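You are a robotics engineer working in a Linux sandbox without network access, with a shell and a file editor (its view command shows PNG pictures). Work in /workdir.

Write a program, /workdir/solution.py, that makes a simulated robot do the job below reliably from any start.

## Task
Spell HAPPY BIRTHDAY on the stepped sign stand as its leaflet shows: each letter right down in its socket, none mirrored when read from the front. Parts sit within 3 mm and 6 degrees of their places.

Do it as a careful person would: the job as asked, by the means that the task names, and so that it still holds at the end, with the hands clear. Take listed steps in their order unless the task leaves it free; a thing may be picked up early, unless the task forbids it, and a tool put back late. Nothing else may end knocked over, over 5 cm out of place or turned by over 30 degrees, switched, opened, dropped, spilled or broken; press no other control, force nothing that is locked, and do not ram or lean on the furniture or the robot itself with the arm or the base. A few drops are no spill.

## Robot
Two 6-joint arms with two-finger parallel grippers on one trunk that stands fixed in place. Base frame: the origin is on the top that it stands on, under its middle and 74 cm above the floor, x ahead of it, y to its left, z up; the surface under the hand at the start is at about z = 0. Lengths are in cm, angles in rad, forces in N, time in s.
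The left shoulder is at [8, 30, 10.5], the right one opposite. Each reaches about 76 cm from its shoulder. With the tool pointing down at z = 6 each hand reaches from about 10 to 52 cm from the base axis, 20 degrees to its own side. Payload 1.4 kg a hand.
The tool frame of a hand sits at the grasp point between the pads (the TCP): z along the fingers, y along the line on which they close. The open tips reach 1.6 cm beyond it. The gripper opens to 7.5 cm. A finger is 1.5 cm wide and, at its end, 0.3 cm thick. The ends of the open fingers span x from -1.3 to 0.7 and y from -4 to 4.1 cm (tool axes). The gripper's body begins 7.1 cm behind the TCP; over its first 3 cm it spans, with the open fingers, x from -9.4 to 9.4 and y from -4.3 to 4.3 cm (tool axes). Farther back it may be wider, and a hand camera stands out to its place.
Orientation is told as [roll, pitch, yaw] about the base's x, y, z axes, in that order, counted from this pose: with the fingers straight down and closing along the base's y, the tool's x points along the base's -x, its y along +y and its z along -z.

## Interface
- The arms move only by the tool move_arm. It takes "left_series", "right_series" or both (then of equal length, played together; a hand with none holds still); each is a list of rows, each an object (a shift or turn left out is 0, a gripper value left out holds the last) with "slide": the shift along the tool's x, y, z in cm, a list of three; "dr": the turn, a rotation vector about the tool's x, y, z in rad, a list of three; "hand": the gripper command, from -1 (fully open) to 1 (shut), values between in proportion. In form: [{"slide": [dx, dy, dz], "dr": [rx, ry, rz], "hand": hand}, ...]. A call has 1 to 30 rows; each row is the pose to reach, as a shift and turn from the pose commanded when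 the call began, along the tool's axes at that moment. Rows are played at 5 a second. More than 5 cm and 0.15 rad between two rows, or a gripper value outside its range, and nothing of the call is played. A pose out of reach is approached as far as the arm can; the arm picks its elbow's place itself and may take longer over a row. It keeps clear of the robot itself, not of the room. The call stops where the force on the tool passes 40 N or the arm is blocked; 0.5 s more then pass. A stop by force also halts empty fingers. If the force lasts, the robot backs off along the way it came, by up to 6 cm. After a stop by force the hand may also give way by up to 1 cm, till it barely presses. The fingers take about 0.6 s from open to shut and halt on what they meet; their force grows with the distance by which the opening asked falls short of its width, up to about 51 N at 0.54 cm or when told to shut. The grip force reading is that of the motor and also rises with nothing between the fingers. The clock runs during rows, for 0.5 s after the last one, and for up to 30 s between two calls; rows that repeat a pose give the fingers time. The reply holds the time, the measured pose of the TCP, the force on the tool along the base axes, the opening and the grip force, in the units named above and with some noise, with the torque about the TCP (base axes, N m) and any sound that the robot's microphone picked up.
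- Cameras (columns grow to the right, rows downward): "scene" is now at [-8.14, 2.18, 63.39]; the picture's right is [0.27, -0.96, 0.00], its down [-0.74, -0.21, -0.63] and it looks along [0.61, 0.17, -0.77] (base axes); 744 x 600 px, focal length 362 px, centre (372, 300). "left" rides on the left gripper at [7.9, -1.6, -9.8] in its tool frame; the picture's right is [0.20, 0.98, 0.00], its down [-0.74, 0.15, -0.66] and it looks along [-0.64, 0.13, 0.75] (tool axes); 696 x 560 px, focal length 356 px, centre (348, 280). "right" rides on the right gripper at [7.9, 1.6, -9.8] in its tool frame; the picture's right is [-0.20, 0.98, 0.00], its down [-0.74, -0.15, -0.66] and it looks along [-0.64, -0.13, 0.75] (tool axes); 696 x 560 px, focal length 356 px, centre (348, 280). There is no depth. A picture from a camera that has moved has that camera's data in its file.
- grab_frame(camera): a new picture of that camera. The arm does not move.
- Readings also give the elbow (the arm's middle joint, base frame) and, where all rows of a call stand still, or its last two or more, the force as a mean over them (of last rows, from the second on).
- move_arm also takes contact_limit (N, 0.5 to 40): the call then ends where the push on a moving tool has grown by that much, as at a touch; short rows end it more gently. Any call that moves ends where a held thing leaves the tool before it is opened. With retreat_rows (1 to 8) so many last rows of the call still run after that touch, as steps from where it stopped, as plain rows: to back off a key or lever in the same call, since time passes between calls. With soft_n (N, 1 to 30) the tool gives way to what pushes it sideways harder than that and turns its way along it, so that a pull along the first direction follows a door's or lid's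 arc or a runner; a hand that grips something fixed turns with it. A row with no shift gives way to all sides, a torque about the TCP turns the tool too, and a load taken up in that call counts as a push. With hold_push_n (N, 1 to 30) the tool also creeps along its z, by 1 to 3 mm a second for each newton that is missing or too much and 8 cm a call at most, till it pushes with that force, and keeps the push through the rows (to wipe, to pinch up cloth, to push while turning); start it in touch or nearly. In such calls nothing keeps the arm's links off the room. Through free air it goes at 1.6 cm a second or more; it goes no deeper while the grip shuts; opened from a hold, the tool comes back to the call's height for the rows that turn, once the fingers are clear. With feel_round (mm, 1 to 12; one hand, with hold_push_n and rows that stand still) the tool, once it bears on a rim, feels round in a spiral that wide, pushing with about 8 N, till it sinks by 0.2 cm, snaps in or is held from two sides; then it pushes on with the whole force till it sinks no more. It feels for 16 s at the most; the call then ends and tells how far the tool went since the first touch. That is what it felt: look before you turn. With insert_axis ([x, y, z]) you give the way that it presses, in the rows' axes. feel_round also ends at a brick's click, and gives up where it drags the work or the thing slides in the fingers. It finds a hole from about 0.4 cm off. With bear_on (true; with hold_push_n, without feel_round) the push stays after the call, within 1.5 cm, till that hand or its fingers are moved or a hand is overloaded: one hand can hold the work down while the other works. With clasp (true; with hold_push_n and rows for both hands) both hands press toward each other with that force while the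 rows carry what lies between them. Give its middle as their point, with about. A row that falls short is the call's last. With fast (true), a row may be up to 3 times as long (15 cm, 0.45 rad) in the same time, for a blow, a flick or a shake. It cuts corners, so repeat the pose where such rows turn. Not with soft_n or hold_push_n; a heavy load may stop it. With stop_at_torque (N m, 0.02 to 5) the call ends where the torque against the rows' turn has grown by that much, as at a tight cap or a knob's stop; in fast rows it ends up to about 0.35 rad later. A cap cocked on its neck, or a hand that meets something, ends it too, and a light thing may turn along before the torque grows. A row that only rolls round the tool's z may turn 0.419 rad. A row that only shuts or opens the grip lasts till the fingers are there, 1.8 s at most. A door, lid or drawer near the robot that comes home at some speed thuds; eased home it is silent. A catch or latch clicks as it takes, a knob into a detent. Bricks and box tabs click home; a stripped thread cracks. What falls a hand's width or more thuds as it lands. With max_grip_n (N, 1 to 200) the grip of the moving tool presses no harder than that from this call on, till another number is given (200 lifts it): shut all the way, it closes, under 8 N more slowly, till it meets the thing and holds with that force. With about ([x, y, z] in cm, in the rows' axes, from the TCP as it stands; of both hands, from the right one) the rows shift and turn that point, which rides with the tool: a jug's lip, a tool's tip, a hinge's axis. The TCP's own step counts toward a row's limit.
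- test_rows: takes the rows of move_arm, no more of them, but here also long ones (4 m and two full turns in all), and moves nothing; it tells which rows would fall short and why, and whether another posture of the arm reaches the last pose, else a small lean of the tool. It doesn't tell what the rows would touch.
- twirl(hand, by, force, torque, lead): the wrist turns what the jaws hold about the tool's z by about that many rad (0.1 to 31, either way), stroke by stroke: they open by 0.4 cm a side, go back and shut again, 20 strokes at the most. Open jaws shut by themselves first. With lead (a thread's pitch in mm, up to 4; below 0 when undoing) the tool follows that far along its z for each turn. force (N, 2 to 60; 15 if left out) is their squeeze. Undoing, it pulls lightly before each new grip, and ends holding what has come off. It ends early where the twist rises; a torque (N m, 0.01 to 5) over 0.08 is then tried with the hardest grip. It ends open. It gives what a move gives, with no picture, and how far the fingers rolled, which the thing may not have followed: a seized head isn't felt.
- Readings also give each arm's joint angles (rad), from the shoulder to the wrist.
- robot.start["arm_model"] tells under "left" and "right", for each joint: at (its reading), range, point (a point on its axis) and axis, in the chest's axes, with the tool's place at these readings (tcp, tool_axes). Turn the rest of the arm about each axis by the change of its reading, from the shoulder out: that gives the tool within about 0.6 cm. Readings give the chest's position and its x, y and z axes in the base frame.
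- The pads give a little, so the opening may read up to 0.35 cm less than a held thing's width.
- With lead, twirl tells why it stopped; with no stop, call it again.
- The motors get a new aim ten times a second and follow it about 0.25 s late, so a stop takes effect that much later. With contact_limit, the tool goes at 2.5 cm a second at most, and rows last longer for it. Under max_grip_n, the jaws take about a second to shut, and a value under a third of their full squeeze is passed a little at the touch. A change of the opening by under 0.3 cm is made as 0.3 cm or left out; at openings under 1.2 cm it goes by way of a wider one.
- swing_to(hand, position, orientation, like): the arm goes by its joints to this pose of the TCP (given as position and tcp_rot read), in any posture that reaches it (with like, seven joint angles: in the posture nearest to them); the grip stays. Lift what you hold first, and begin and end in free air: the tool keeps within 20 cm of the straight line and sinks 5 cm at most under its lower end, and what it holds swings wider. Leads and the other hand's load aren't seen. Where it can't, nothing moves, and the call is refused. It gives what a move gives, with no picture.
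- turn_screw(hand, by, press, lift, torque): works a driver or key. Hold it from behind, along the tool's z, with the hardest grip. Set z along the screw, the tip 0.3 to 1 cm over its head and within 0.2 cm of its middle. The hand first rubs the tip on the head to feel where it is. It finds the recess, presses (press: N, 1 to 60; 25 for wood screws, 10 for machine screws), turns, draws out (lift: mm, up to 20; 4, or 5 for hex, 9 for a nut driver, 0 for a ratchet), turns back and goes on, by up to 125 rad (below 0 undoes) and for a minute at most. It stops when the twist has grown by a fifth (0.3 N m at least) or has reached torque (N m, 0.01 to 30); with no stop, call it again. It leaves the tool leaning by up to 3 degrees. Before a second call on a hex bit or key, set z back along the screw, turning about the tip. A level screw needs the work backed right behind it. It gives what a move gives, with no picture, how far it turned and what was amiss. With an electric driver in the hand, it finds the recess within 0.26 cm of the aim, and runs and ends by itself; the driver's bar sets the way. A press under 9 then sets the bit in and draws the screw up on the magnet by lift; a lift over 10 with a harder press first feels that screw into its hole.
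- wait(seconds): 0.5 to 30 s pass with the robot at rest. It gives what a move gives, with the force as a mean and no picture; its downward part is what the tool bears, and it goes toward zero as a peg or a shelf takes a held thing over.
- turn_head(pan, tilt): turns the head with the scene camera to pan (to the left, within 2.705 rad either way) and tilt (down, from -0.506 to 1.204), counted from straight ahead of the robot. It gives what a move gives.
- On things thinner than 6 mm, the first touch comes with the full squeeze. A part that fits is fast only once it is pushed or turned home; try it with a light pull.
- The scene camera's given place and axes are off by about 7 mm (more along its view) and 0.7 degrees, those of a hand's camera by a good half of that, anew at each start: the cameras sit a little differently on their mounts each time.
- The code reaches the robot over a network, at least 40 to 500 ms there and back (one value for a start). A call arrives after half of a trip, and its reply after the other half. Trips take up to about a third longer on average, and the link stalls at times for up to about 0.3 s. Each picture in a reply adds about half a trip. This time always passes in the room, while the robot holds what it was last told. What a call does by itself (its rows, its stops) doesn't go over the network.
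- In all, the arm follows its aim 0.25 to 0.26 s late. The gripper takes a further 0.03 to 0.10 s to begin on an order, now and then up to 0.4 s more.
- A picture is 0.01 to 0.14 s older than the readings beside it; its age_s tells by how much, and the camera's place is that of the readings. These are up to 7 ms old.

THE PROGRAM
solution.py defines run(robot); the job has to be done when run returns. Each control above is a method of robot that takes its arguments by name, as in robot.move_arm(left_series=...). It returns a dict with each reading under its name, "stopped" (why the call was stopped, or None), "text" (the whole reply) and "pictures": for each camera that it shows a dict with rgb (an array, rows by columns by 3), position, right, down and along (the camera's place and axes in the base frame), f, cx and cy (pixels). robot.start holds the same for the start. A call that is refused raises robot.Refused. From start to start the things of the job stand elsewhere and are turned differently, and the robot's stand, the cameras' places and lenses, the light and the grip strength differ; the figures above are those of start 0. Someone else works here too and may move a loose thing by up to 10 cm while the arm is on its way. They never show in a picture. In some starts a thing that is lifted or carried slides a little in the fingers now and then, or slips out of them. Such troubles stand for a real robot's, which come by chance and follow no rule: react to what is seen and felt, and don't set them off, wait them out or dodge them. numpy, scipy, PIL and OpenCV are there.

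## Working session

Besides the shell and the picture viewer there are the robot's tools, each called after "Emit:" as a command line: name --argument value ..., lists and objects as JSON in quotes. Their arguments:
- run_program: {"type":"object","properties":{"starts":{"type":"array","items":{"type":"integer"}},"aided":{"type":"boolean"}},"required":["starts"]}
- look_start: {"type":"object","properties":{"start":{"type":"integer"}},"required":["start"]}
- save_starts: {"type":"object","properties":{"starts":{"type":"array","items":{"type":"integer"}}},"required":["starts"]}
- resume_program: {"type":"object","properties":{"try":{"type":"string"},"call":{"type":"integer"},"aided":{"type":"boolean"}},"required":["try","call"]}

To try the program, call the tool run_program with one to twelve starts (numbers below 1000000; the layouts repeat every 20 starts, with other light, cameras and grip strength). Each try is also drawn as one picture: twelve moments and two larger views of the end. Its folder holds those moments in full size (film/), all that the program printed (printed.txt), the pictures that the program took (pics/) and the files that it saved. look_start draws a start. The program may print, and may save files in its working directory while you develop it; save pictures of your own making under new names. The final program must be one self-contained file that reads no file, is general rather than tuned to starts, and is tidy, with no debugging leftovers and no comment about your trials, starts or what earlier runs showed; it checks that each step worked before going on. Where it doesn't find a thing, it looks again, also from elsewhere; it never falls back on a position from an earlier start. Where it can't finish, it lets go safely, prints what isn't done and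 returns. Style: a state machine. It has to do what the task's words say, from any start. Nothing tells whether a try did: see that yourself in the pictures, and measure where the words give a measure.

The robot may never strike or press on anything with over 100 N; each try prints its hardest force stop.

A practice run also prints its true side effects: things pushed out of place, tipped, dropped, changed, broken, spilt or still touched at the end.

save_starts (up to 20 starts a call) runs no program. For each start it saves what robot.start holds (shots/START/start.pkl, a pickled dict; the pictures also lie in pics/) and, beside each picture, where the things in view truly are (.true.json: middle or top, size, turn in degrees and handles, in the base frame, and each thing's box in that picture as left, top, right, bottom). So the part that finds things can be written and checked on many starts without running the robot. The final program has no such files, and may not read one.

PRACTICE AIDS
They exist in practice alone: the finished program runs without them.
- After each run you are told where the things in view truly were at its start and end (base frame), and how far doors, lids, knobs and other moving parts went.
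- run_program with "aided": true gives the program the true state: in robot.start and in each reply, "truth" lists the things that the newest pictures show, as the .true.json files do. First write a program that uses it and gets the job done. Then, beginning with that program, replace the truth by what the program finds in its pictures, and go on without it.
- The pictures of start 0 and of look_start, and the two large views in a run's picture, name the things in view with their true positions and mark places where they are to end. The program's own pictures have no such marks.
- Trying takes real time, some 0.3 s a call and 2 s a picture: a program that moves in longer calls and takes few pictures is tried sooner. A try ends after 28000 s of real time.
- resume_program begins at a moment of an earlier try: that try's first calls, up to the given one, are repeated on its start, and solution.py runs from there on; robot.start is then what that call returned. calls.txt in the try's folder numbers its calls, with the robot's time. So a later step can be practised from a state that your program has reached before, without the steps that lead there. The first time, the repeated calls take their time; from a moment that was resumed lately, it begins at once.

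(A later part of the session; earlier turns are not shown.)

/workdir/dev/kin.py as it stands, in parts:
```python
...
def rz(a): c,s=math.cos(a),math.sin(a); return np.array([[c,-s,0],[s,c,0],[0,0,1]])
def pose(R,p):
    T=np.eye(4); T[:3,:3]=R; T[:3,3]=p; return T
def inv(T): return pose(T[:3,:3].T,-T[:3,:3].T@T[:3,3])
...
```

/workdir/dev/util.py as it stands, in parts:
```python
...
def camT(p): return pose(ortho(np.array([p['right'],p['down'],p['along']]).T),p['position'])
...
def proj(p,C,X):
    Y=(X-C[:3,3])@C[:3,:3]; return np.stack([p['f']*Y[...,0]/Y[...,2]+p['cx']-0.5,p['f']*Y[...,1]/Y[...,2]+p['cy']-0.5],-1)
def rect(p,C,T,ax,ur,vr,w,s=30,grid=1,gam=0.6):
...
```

Emit:
run_program --starts '[3,10,15]' --aided true

```text
start 3: the program ran to its end; ended at 637 s after 345 calls; force stops 0; side effects: none; picture: runs/007_start3/film.png
truly, at the start (base frame, cm): birthday sign stand middle [38.9, 6.9, 3.4], turned -87.0 degrees; capital h sign letter middle [21.4, -14.6, 2.5], turned -94.0 degrees; capital a sign letter middle [17.1, 22.4, 2.5], turned 81.0 degrees; capital p sign letter middle [37.3, -20.6, 2.5], turned 174.0 degrees; capital p sign letter middle [41.8, 29.1, 2.5], turned -50.0 degrees; capital y sign letter middle [25.8, 20.0, 2.5], turned -14.0 degrees; capital b sign letter middle [36.8, -15.3, 2.5], turned -94.0 degrees; capital i sign letter middle [35.2, 30.8, 2.5], turned -179.0 degrees; capital r sign letter middle [27.0, 11.2, 2.5], turned -45.0 degrees; capital t sign letter middle [26.1, -1.8, 2.5], turned -149.0 degrees; capital h sign letter middle [43.9, -24.4, 2.5], turned -45.0 degrees; capital d sign letter middle [19.5, 15.7, 2.5], turned 129.0 degrees; capital a sign letter middle [31.3,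 -16.9, 2.5], turned -81.0 degrees; capital y sign letter middle [35.1, 39.1, 2.5], turned 89.0 degrees; screen panel middle [42.0, -37.0, 2.0], turned -90.0 degrees; eraser bar middle [33.0, -37.0, 2.8], turned 0.0 degrees
truly, at the end (base frame, cm): birthday sign stand middle [38.9, 6.9, 3.4], turned -87.0 degrees; capital h sign letter middle [21.4, -14.6, 2.5], turned -94.0 degrees; capital a sign letter middle [17.1, 22.4, 2.5], turned 81.0 degrees; capital p sign letter middle [37.3, -20.6, 2.5], turned 174.0 degrees; capital p sign letter middle [41.8, 29.1, 2.5], turned -50.0 degrees; capital y sign letter middle [25.8, 20.0, 2.5], turned -14.0 degrees; capital b sign letter middle [36.8, -15.3, 2.5], turned -94.0 degrees; capital i sign letter middle [35.2, 30.8, 2.5], turned -179.0 degrees; capital r sign letter middle [27.0, 11.2, 2.5], turned -45.0 degrees; capital t sign letter middle [26.1, -1.8, 2.5], turned -149.0 degrees; capital h sign letter middle [43.9, -24.4, 2.5], turned -45.0 degrees; capital d sign letter middle [19.5, 15.7, 2.5], turned 129.0 degrees; capital a sign letter middle [31.3, -16.9, 2.5], turned -81.0 degrees; capital y sign letter middle [35.1, 39.1, 2.5], turned 89.0 degrees; drawing stylus middle [25.9, -37.0, 2.1], turned -90.0 degrees; eraser bar middle [33.0, -37.0, 2.8], turned 0.0 degrees
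left hand out of reach, approached as far as the arm can row 5 (row 5: the arm would meet the robot's body; short by 0.7 cm and 0.017 rad)
left hand out of reach, approached as far as the arm can row 8 (row 8: the arm would meet the robot's body; short by 1.6 cm and 0.087 rad)

start 10: the program ran to its end; ended at 535 s after 358 calls; force stops 0; side effects: none; picture: runs/007_start10/film.png
truly, at the start (base frame, cm): birthday sign stand middle [38.1, 9.1, 3.4], turned -86.0 degrees; capital h sign letter middle [20.5, -2.3, 2.5], turned -113.0 degrees; capital a sign letter middle [25.6, 39.1, 2.5], turned 116.0 degrees; capital p sign letter middle [45.3, -14.2, 2.5], turned -144.0 degrees; capital p sign letter middle [37.8, 31.2, 2.5], turned -41.0 degrees; capital y sign letter middle [17.5, 4.0, 2.5], turned 2.0 degrees; capital b sign letter middle [21.6, -8.4, 2.5], turned -76.0 degrees; capital i sign letter middle [28.8, 31.3, 2.5], turned -54.0 degrees; capital r sign letter middle [26.7, 5.7, 2.5], turned -13.0 degrees; capital t sign letter middle [21.1, 9.0, 2.5], turned -161.0 degrees; capital h sign letter middle [35.0, -21.8, 2.5], turned 24.0 degrees; capital d sign letter middle [28.5, 19.3, 2.5], turned 89.0 degrees; capital a sign letter middle [28.5, -21.9, 2.5], turned 151.0 degrees; capital y sign letter middle [39.7, 38.8, 2.5], turned -100.0 degrees; screen panel middle [42.0, -37.0, 2.0], turned -90.0 degrees; eraser bar middle [33.0, -37.0, 2.8], turned 0.0 degrees
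truly, at the end (base frame, cm): birthday sign stand middle [38.1, 9.1, 3.4], turned -86.0 degrees; capital h sign letter middle [20.5, -2.3, 2.5], turned -113.0 degrees; capital a sign letter middle [25.6, 39.1, 2.5], turned 116.0 degrees; capital p sign letter middle [45.3, -14.2, 2.5], turned -144.0 degrees; capital p sign letter middle [37.8, 31.2, 2.5], turned -41.0 degrees; capital y sign letter middle [17.5, 4.0, 2.5], turned 2.0 degrees; capital b sign letter middle [21.6, -8.4, 2.5], turned -76.0 degrees; capital i sign letter middle [28.8, 31.3, 2.5], turned -54.0 degrees; capital r sign letter middle [26.7, 5.7, 2.5], turned -13.0 degrees; capital t sign letter middle [21.1, 9.0, 2.5], turned -161.0 degrees; capital h sign letter middle [35.0, -21.8, 2.5], turned 24.0 degrees; capital d sign letter middle [28.5, 19.3, 2.5], turned 89.0 degrees; capital a sign letter middle [28.5, -21.9, 2.5], turned 151.0 degrees; capital y sign letter middle [39.7, 38.8, 2.5], turned -100.0 degrees; eraser bar middle [33.0, -37.0, 2.8], turned 0.0 degrees; drawing stylus middle [25.9, -37.0, 2.1], turned -90.0 degrees

start 15: the program ran to its end; ended at 489 s after 361 calls; force stops 0; side effects: none; picture: runs/007_start15/film.png
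truly, at the start (base frame, cm): birthday sign stand middle [41.0, 8.4, 3.4], turned -92.0 degrees; capital h sign letter middle [29.0, -9.2, 2.5], turned -104.0 degrees; capital a sign letter middle [19.1, 26.1, 2.5], turned 48.0 degrees; capital p sign letter middle [41.7, -11.8, 2.5], turned 173.0 degrees; capital p sign letter middle [41.6, 33.2, 2.5], turned 130.0 degrees; capital y sign letter middle [24.4, 13.1, 2.5], turned -9.0 degrees; capital b sign letter middle [34.4, -17.1, 2.5], turned -20.0 degrees; capital i sign letter middle [32.7, 32.9, 2.5], turned 129.0 degrees; capital r sign letter middle [31.4, 0.8, 2.5], turned -103.0 degrees; capital t sign letter middle [19.9, 3.9, 2.5], turned -104.0 degrees; capital h sign letter middle [44.3, -23.9, 2.5], turned -113.0 degrees; capital d sign letter middle [29.4, 23.5, 2.5], turned 38.0 degrees; capital a sign letter middle [24.2, -8.0, 2.5], turned -94.0 degrees; capital y sign letter middle [42.4, 38.9, 2.5], turned 56.0 degrees; screen panel middle [42.0, -37.0, 2.0], turned -90.0 degrees; eraser bar middle [33.0, -37.0, 2.8], turned 0.0 degrees
truly, at the end (base frame, cm): birthday sign stand middle [41.0, 8.4, 3.4], turned -92.0 degrees; capital h sign letter middle [29.0, -9.2, 2.5], turned -104.0 degrees; capital a sign letter middle [19.1, 26.1, 2.5], turned 48.0 degrees; capital p sign letter middle [41.7, -11.8, 2.5], turned 173.0 degrees; capital p sign letter middle [41.6, 33.2, 2.5], turned 130.0 degrees; capital y sign letter middle [24.4, 13.1, 2.5], turned -9.0 degrees; capital b sign letter middle [34.4, -17.1, 2.5], turned -20.0 degrees; capital i sign letter middle [32.7, 32.9, 2.5], turned 129.0 degrees; capital r sign letter middle [31.4, 0.8, 2.5], turned -103.0 degrees; capital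 t sign letter middle [19.9, 3.9, 2.5], turned -104.0 degrees; capital h sign letter middle [44.3, -23.9, 2.5], turned -113.0 degrees; capital d sign letter middle [29.4, 23.5, 2.5], turned 38.0 degrees; capital a sign letter middle [22.8, -13.1, 2.5], turned -100.0 degrees; capital y sign letter middle [42.4, 38.9, 2.5], turned 56.0 degrees; eraser bar middle [33.0, -37.0, 2.8], turned 0.0 degrees; screen panel middle [42.0, -37.0, 2.0], turned -90.0 degrees
left hand out of reach, approached as far as the arm can row 7 (row 7: the arm would meet the robot's body; short by 1.3 cm and 0.07 rad)
left hand out of reach, approached as far as the arm can row 1 (row 1: the arm would meet the robot's body; short by 0.8 cm and 0.122 rad)
left hand out of reach, approached as far as the arm can row 12 (row 12: joint 4 at its end (1 is at the shoulder); short by 0.7 cm and 0.105 rad)
right hand out of reach, approached as far as the arm can row 5 (row 5: the arm would meet the other arm; short by 1.2 cm and 0.017 rad)
right hand out of reach, approached as far as the arm can row 1 (row 1: the arm would meet the other arm; short by 1.1 cm and 0.14 rad)
right hand out of reach, approached as far as the arm can row 2 (row 2: the arm would meet the other arm; short by 0.8 cm and 0.122 rad)
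right hand out of reach, approached as far as the arm can row 1 (row 1: the arm would meet the other arm; short by 0.5 cm and 0.14 rad)
right hand out of reach, approached as far as the arm can row 6 (row 6: joint 4 at its end (1 is at the shoulder); short by 0.4 cm and 0.07 rad)
```

```bash
cd /workdir/dev; ls ../runs; python3 - <<'E'
from util import *
for f in sorted(glob.glob('../runs/*/log.pkl'))[-3:]:
    L=pickle.load(open(f,'rb'))
    print(f,' '.join(l['tag'][1]+str(l['tag'][2]) for l in L if l['tag'] and l['tag'][0]=='letter'),sum(l['tag']==('stand',) for l in L))
E
```

```text
002_start1
003_start0
004_start1
005_start8
007_start10
007_start15
007_start3
../runs/007_start10/log.pkl a0 a45 a-45 a90 p180 p45 p135 p-135 y0 y45 y-45 y135 i180 i45 i135 i-135 r0 r45 r-45 r135 t180 t-45 t135 t-135 d0 d45 d-45 d-135 y-45 y-135 y90 y-90 h0 h180 h-45 h-135 b180 b-45 b135 b-135 h0 h180 h45 h135 a0 a45 a-45 a-135 60
../runs/007_start15/log.pkl a0 a45 a-45 a135 p0 p45 p-45 p-135 y0 y45 y-45 y135 i0 i45 i-45 i-135 t180 t45 t135 t-135 d0 d45 d-45 d135 y45 y135 y90 h180 h-45 h135 h-135 p0 p45 p-135 p-90 b180 b45 b135 b-135 r180 r-45 r135 r-135 h-45 h135 a180 a-45 a135 a-135 60
../runs/007_start3/log.pkl a0 a45 a-45 a-135 p-135 y0 y180 y45 y-45 i0 i180 i-45 i-135 r0 r180 r45 r135 d0 d180 d-45 d-135 y0 y45 y-45 y135 h180 h-45 h135 h-135 p0 p180 p45 p-45 b180 b-45 b135 b-135 t0 t180 t45 t-45 a180 a-45 a135 a-135 60
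```

```bash
cd /workdir/dev; python3 - <<'E'
from util import *
by={}
for f in sorted(glob.glob('../runs/007*/log.pkl')):
    for l in pickle.load(open(f,'rb')):
        if l['tag'] and l['tag'][0]=='letter' and l['tag'][2] in(0,180):
            t=l['tag'][3]; C=camT(l['pic']); T=pose(rz(math.radians(t['yaw'])),np.array(t['centre'])*[1,1,0])
            c=(inv(T)@C)[:3,3]
            by.setdefault(l['tag'][1],[]).append((np.linalg.norm(c),l,T,C,c))
ims=[]
for k,v in by.items():
    v.sort(key=lambda a:a[0])
    for d,l,T,C,c in v[:2]:
        ims.append(rect(l['pic'],C,T,(0,2),(-3.5,3.5),(-2,7),0.6*np.sign(c[1]),s=48,grid=0,gam=0.8)[::-1])
cv2.imwrite('../view/a.jpg',np.vstack([np.hstack(ims[i:i+6]) for i in (0,6,12)]))
E
```

```text
(no output)
```

View /workdir/view/a.jpg

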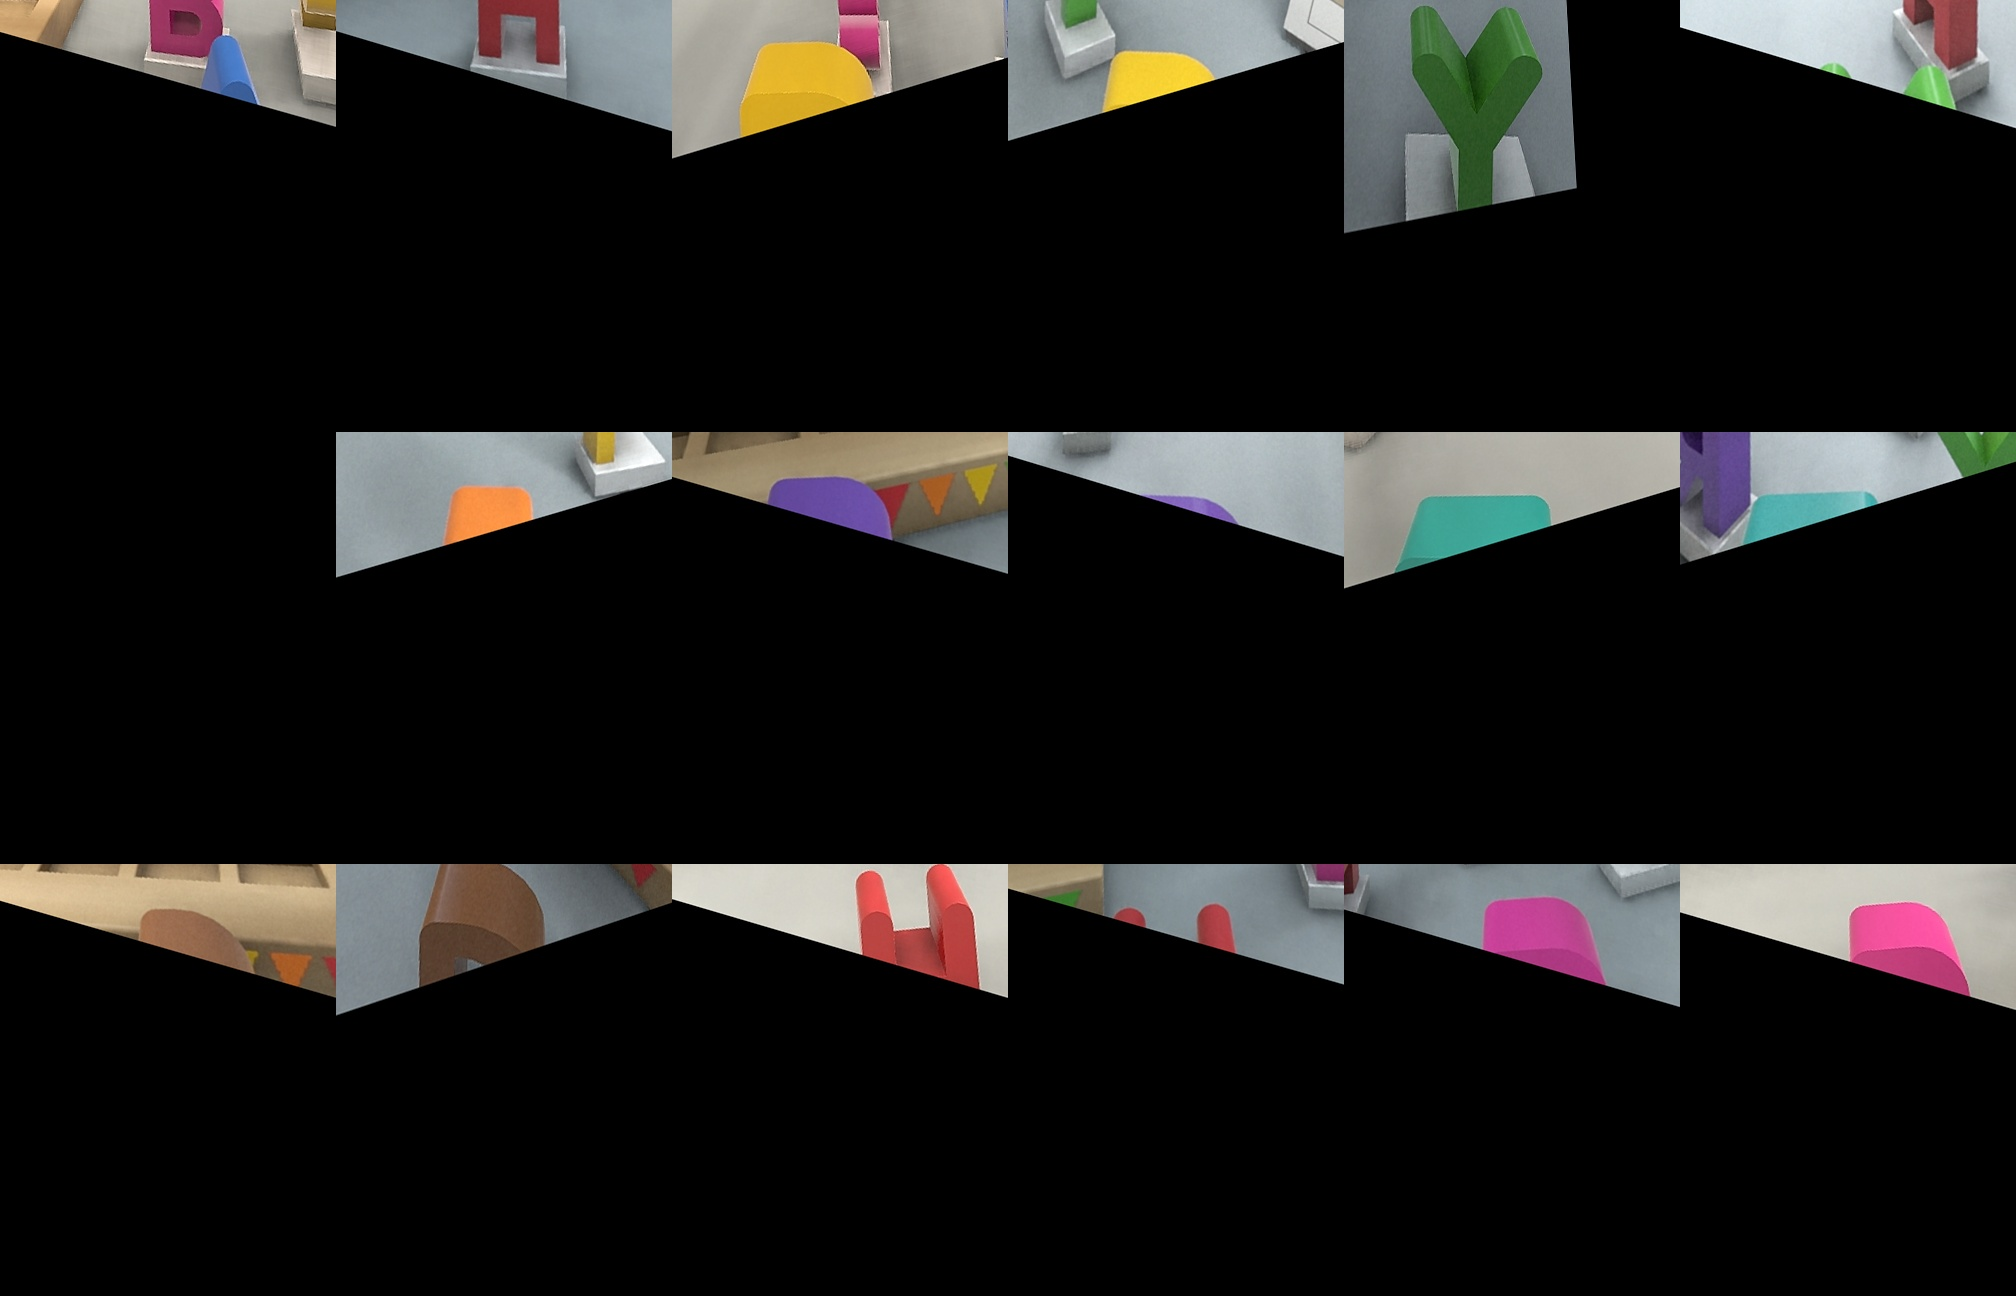

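```bash
cd /workdir/dev; cat > mine.py <<'E'
from util import *
by={}
for f in sorted(glob.glob('../runs/007*/log.pkl')):
    for l in pickle.load(open(f,'rb')):
        if l['cam']=='scene': continue
        C=camT(l['pic'])
        for t in l['truth']:
            if 'letter' not in t['name'] or 'box' not in t: continue
            b=t['box']
            if b[0]<4 or b[1]<4 or b[2]>692 or b[3]>235: continue
            T=pose(rz(math.radians(t['yaw'])),np.array(t['centre'])*[1,1,0])
            c=(inv(T)@C)[:3,3]-[0,0,2.5]; d=np.linalg.norm(c)
            by.setdefault(t['name'][8],[]).append((-abs(c[1])/d/d,l,T,C,c,t))
ims=[]
for k,v in by.items():
    v.sort(key=lambda a:a[0])
    for d,l,T,C,c,t in v[:2]:
        b=t['box']; m=proj(l['pic'],C,np.array(t['centre'])); 
        ims.append(rect(l['pic'],C,T,(0,2),(-3.5,3.5),(-2,7),0.6*np.sign(c[1]),s=48,grid=0,gam=0.8)[::-1])
cv2.imwrite('../view/a.jpg',np.vstack([np.hstack(ims[i:i+6]) for i in (0,6,12)]))
E
python3 mine.py
```

```text
Traceback (most recent call last):
  File "/workdir/dev/mine.py", line 20, in <module>
    cv2.imwrite('../view/a.jpg',np.vstack([np.hstack(ims[i:i+6]) for i in (0,6,12)]))
                                           ~~~~~~~~~^^^^^^^^^^^^
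ValueError: need at least one array to concatenate
```

View /workdir/view/a.jpg

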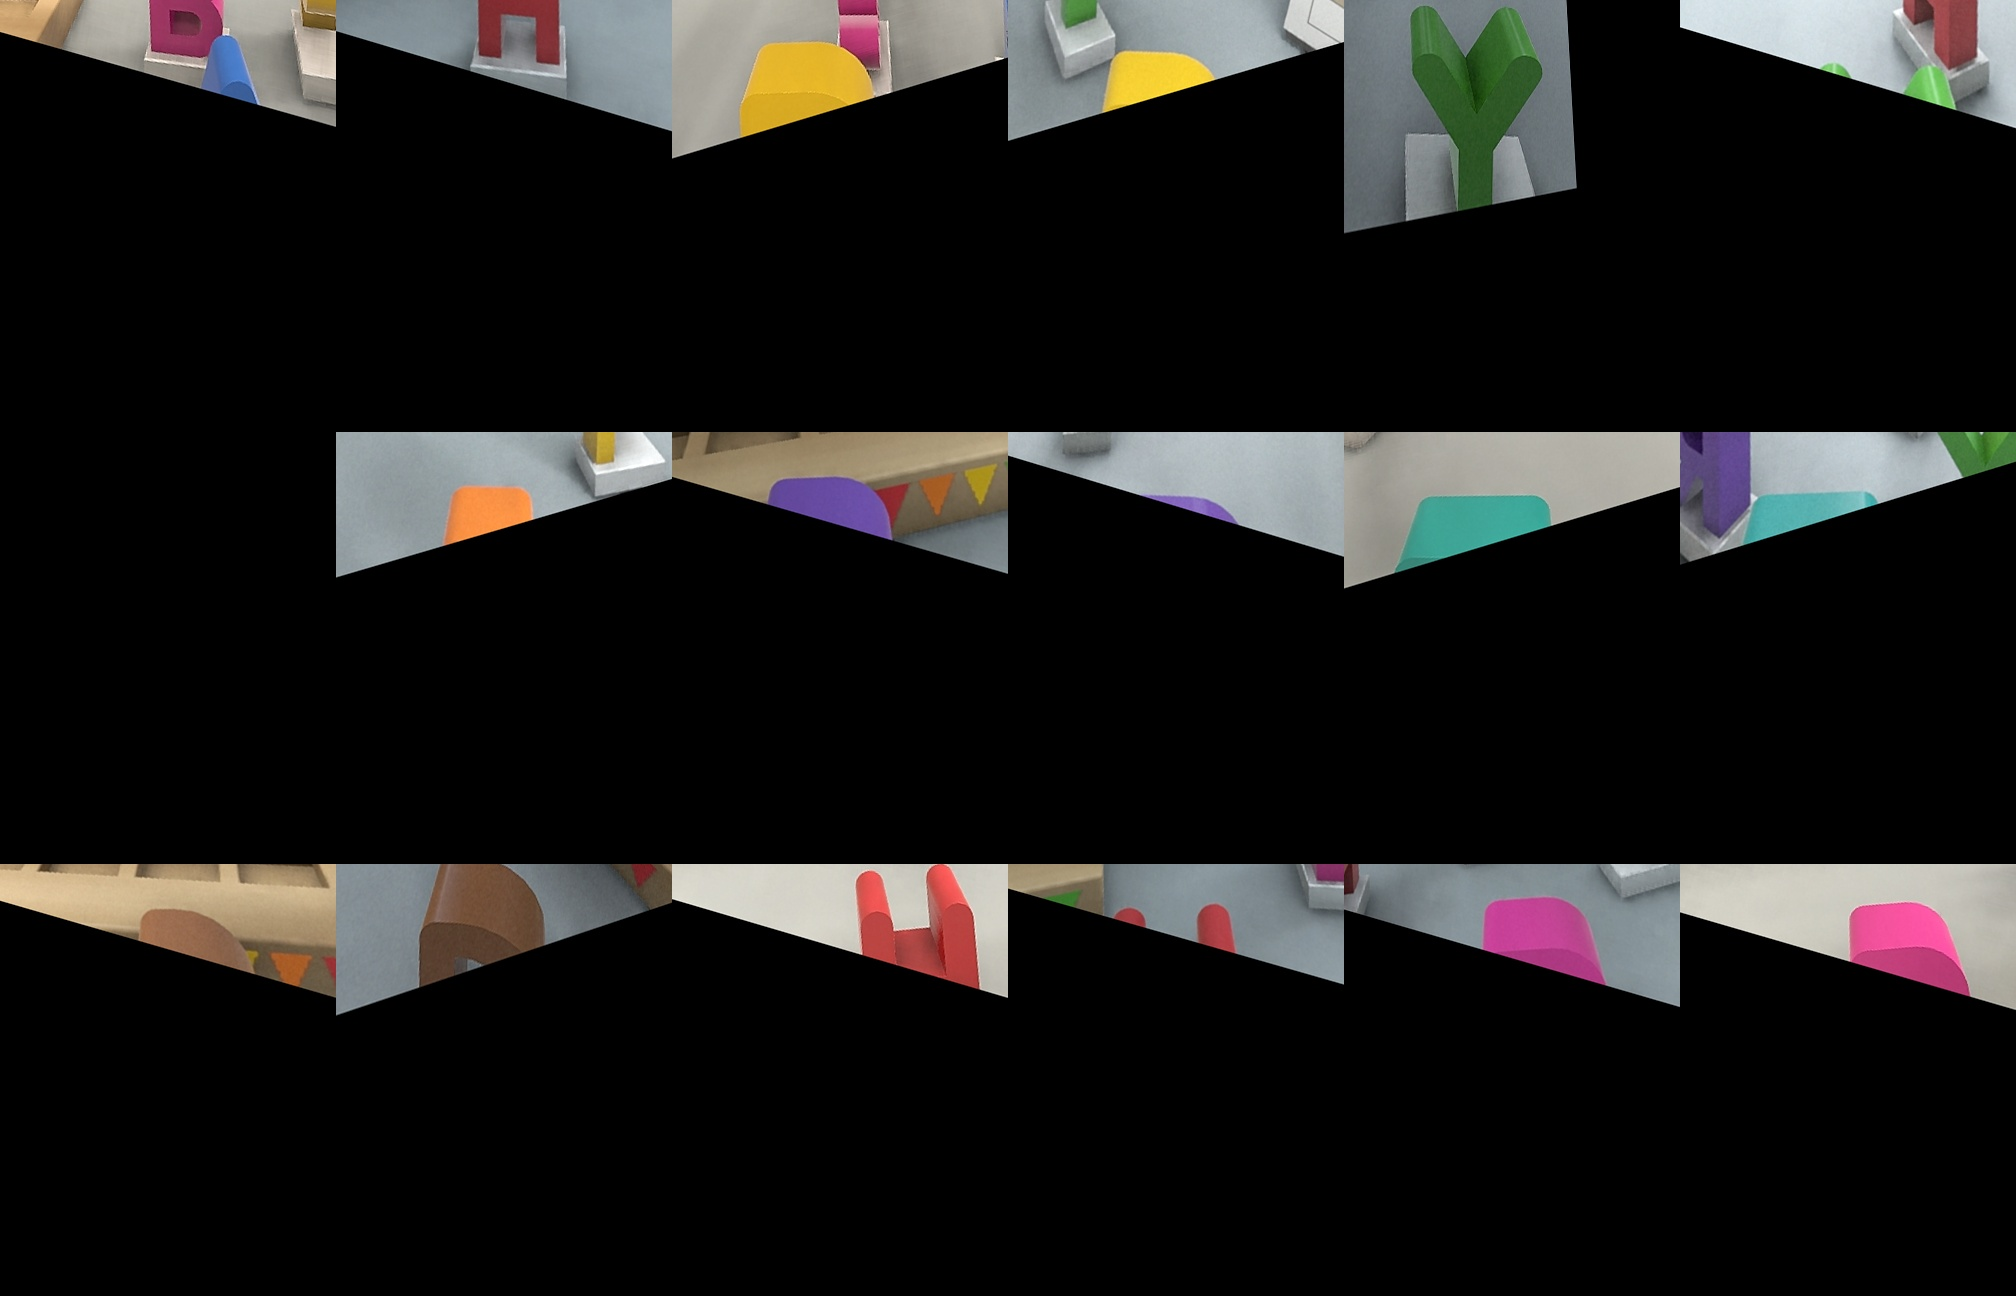

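```bash
cd /workdir/dev; python3 - <<'E'
s=open('mine.py').read()
s=s.replace(" or 'box' not in t: continue",": continue").replace("b=t['box']\n","X=np.array(t['centre'])+np.array([[x,y,z] for x in(-2,2) for y in (-2,2) for z in (-3,3)]); uv=proj(l['pic'],C,X); b=[*uv.min(0),*uv.max(0)]\n            if ((X-C[:3,3])@C[:3,2]).min()<1: continue\n").replace("b=t['box']; m=","m=")
open('mine.py','w').write(s)
E
python3 mine.py
```

```text
(no output)
```

View /workdir/view/a.jpg

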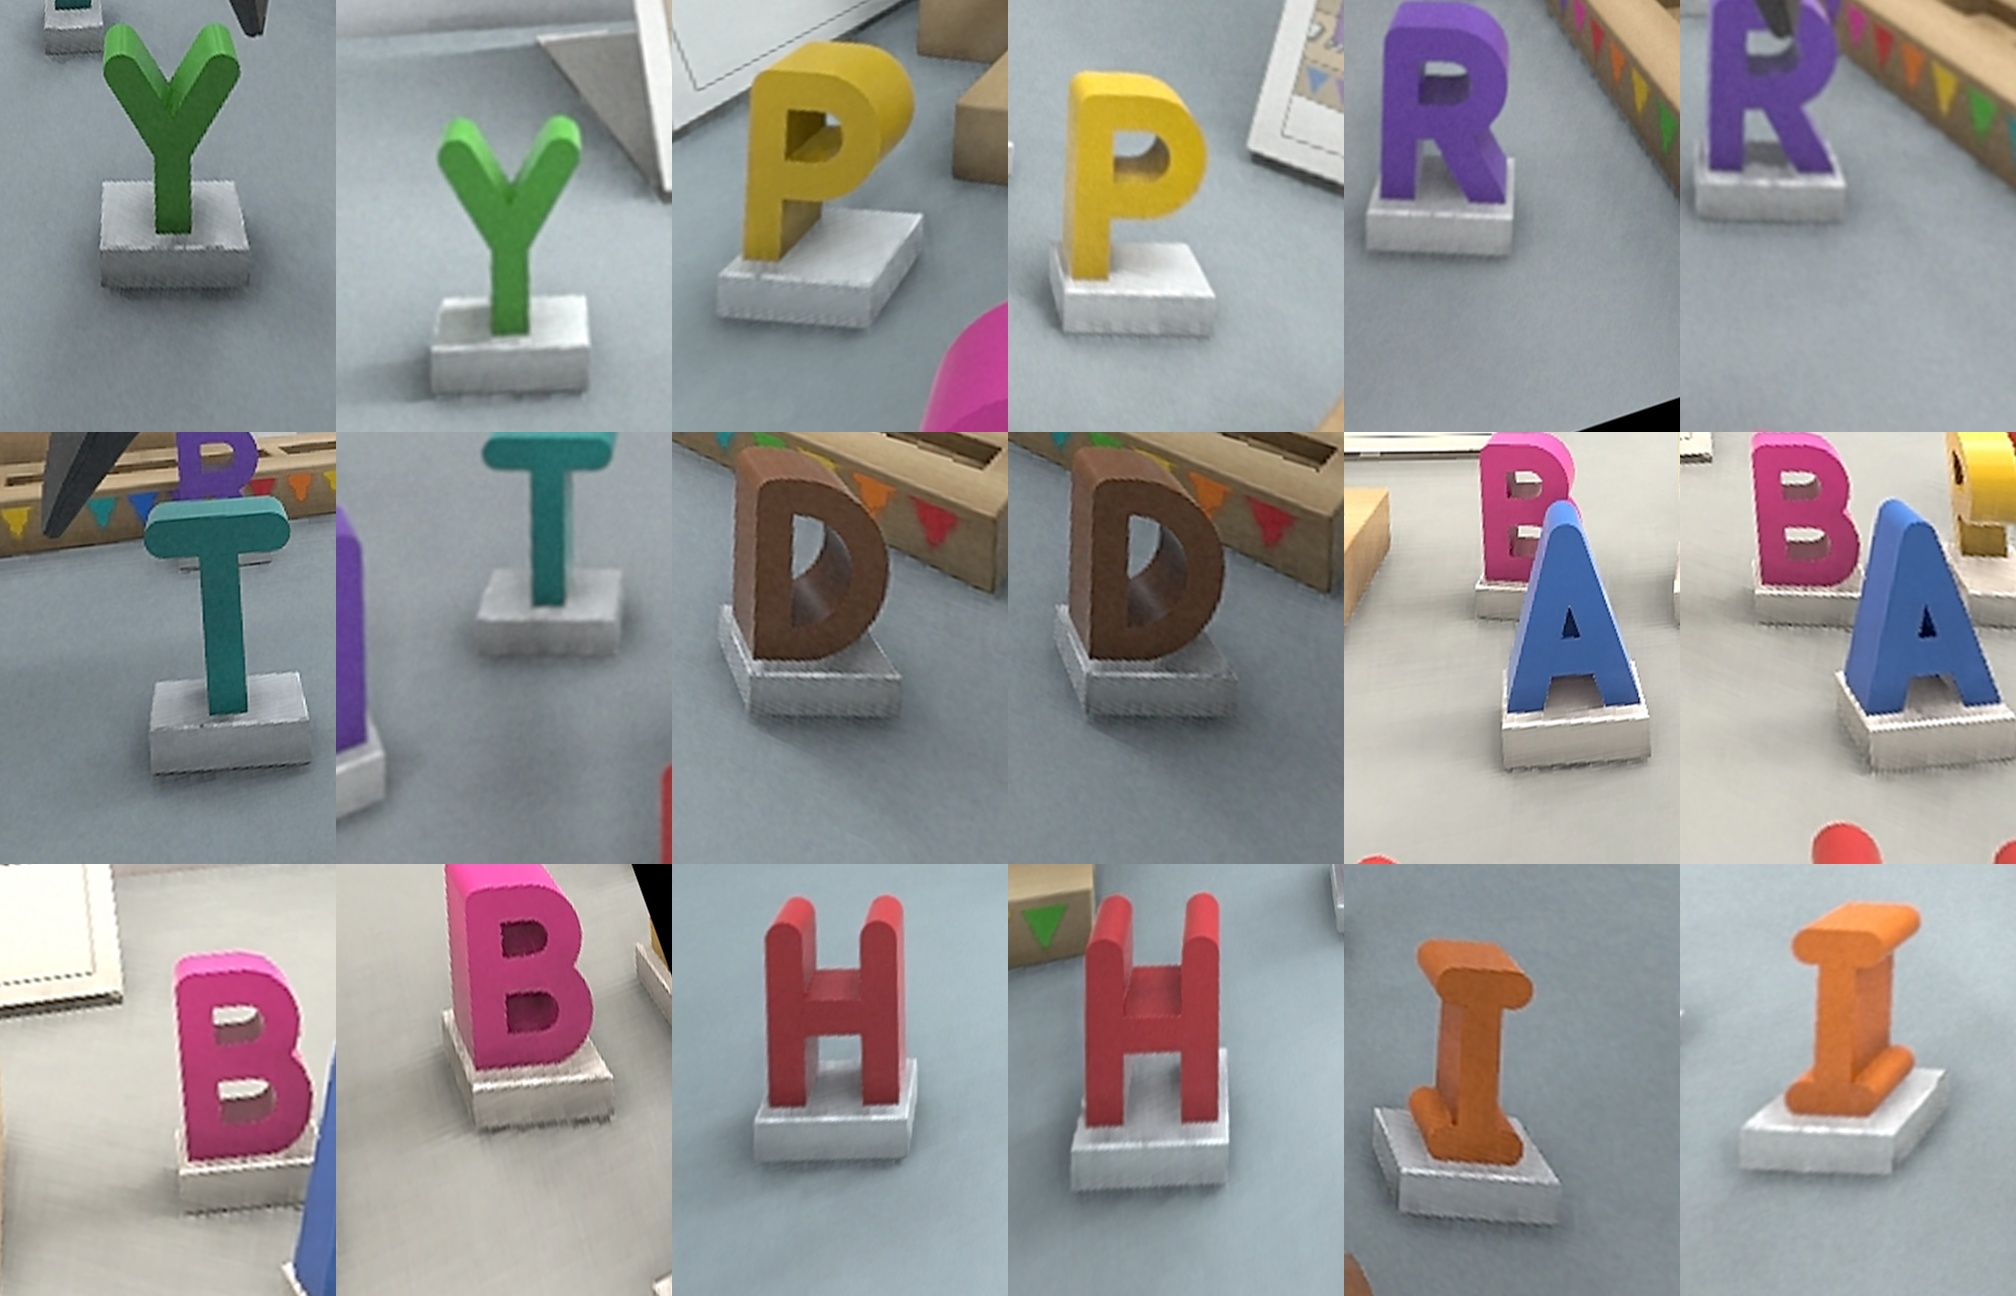

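```bash
cd /workdir/dev; python3 - <<'E'
from util import *
L=[l for l in pickle.load(open('../runs/007_start3/log.pkl','rb')) if l['tag']==('stand',)]
ims=[l['pic']['rgb'][:400,:,::-1] for l in L[::5]]
cv2.imwrite('../view/a.jpg',np.vstack([np.hstack(ims[i:i+3]) for i in (0,3,6,9)]))
E
```

```text
(no output)
```

View /workdir/view/a.jpg

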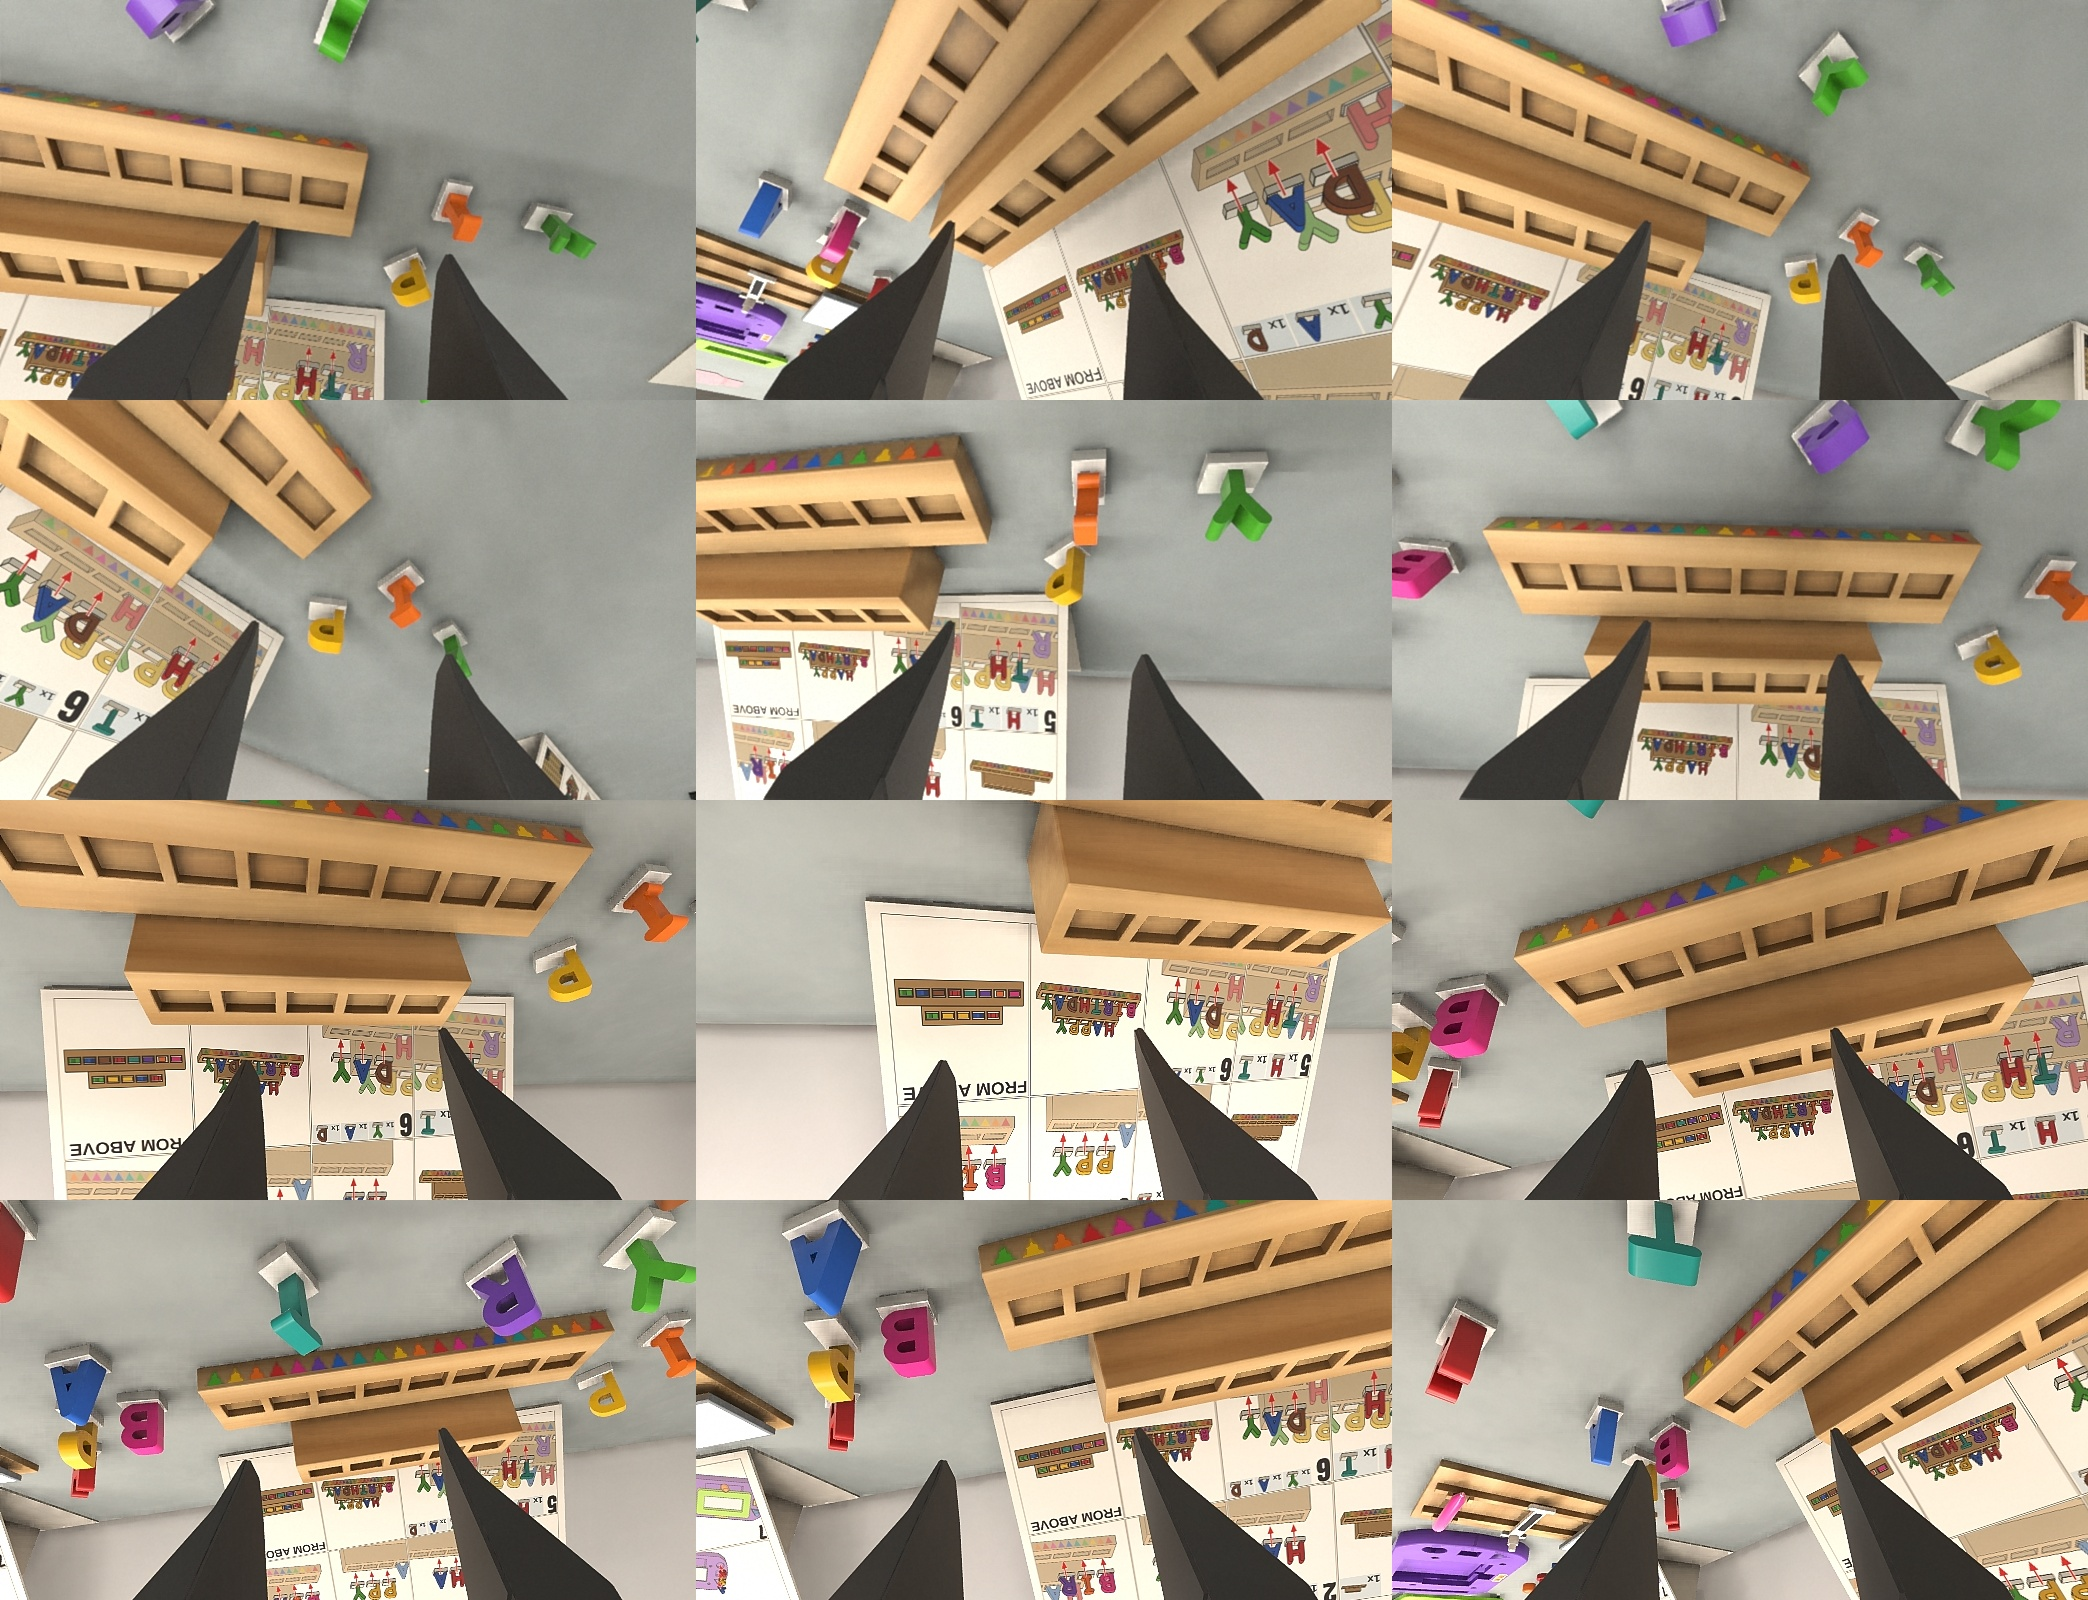

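```bash
cd /workdir/dev; cat > col.py <<'E'
from util import *
import matplotlib
E
python3 col.py 2>&1 | tail -1
cat > col.py <<'E'
from util import *
def table(rgb):
    a=rgb[::4,::4].reshape(-1,3).astype(np.float32); mx=a.max(1); mn=a.min(1)
    m=((mx-mn)<0.25*mx)&(mx>80)&(mx<215)
    return np.median(a[m],0)
L=pickle.load(open('../runs/007_start3/log.pkl','rb'))
for l in L[1:60:8]:
    print(l['cam'],np.median(l['pic']['rgb'][380:400,480:510].reshape(-1,3),0),table(l['pic']['rgb'][:200]))
W=1400;H=700
cv=np.full((H,W,3),255,np.uint8)
for s in range(20):
    d=pickle.load(open(f'../shots/{s}/start.pkl','rb'))
    out=[]
    for cam in ('left','scene','right'):
        rgb=d['pictures'][cam]['rgb']
        t=table(rgb[:250] if cam!='scene' else rgb[300:480,150:600]); out.append(t)
        if cam=='right': continue
        hsv=cv2.cvtColor(cv2.GaussianBlur(rgb,(0,0),0.7).astype(np.float32)/t*0.5,cv2.COLOR_RGB2HSV)
        for th in json.load(open(f'../shots/{s}/pics/000_{cam}.true.json'))['things']:
            if 'box' in th and ('letter' in th['name'] or 'stand' in th['name']):
                b=th['box']; p=hsv[b[1]:b[3],b[0]:b[2]].reshape(-1,3); c=rgb[b[1]:b[3],b[0]:b[2]].reshape(-1,3)
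                k=np.random.permutation(len(p))[:600]
                for (h,sat,v),cc in zip(p[k],c[k]):
                    x=int(((h+60)%360)/360*(W-1)); y=int((1-sat)*(H-1)); cv[max(y,0),x]=cc[::-1]
    print(s,*out)
for h in range(0,360,20): x=int(((h+60)%360)/360*(W-1)); cv2.putText(cv,str(h),(x,H-5),0,0.4,(0,0,0)); cv[:,x]=cv[:,x]*0.8
for s in np.arange(0,1,0.1): y=int((1-s)*(H-1)); cv[y]=cv[y]*0.8
cv2.imwrite('../view/a.png',cv2.erode(cv,np.ones((2,2))))
E
python3 col.py
```

```text
ModuleNotFoundError: No module named 'matplotlib'
left [56. 54. 50.] [176. 178. 170.]
left [41. 39. 37.] [147. 148. 140.]
left [55. 51. 46.] [150. 151. 142.]
left [44. 42. 39.] [158. 160. 152.]
left [52. 49. 45.] [152. 154. 146.]
left [61. 57. 52.] [156. 158. 149.]
left [40. 38. 34.] [142. 141. 132.]
right [87. 82. 77.] [189. 187. 175.]
0 [122. 129. 127.] [151. 161. 160.] [159. 166. 162.]
1 [116. 124. 126.] [139. 153. 155.] [169. 179. 177.]
2 [122. 130. 133.] [126. 133. 135.] [135. 143. 143.]
3 [154. 156. 147.] [175. 177. 167.] [188. 184. 172.]
4 [128. 139. 138.] [141. 155. 155.] [152. 168. 174.]
5 [129. 137. 130.] [136. 146. 140.] [136. 148. 144.]
6 [117. 127. 127.] [145. 155. 157.] [152. 151. 149.]
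7 [137. 144. 142.] [167. 179. 181.] [150. 159. 162.]
8 [134. 146. 151.] [164. 179. 186.] [157. 168. 173.]
9 [138. 141. 136.] [143. 146. 143.] [132. 137. 133.]
10 [141. 153. 156.] [165. 186. 196.] [142. 150. 154.]
11 [128. 133. 125.] [144. 152. 143.] [145. 149. 142.]
12 [153. 159. 155.] [159. 162. 155.] [131. 134. 131.]
13 [137. 155. 162.] [159. 171. 174.] [142. 157. 160.]
14 [137. 141. 137.] [169. 172. 168.] [156. 163. 160.]
15 [105. 116. 121.] [143. 153. 156.] [111. 124. 130.]
16 [126. 129. 125.] [166. 165. 159.] [160. 163. 159.]
17 [104. 120. 120.] [148. 157. 152.] [139. 164. 160.]
18 [140. 145. 141.] [140. 145. 144.] [132. 137. 137.]
19 [114. 126. 127.] [147. 158. 158.] [138. 147. 148.]
```

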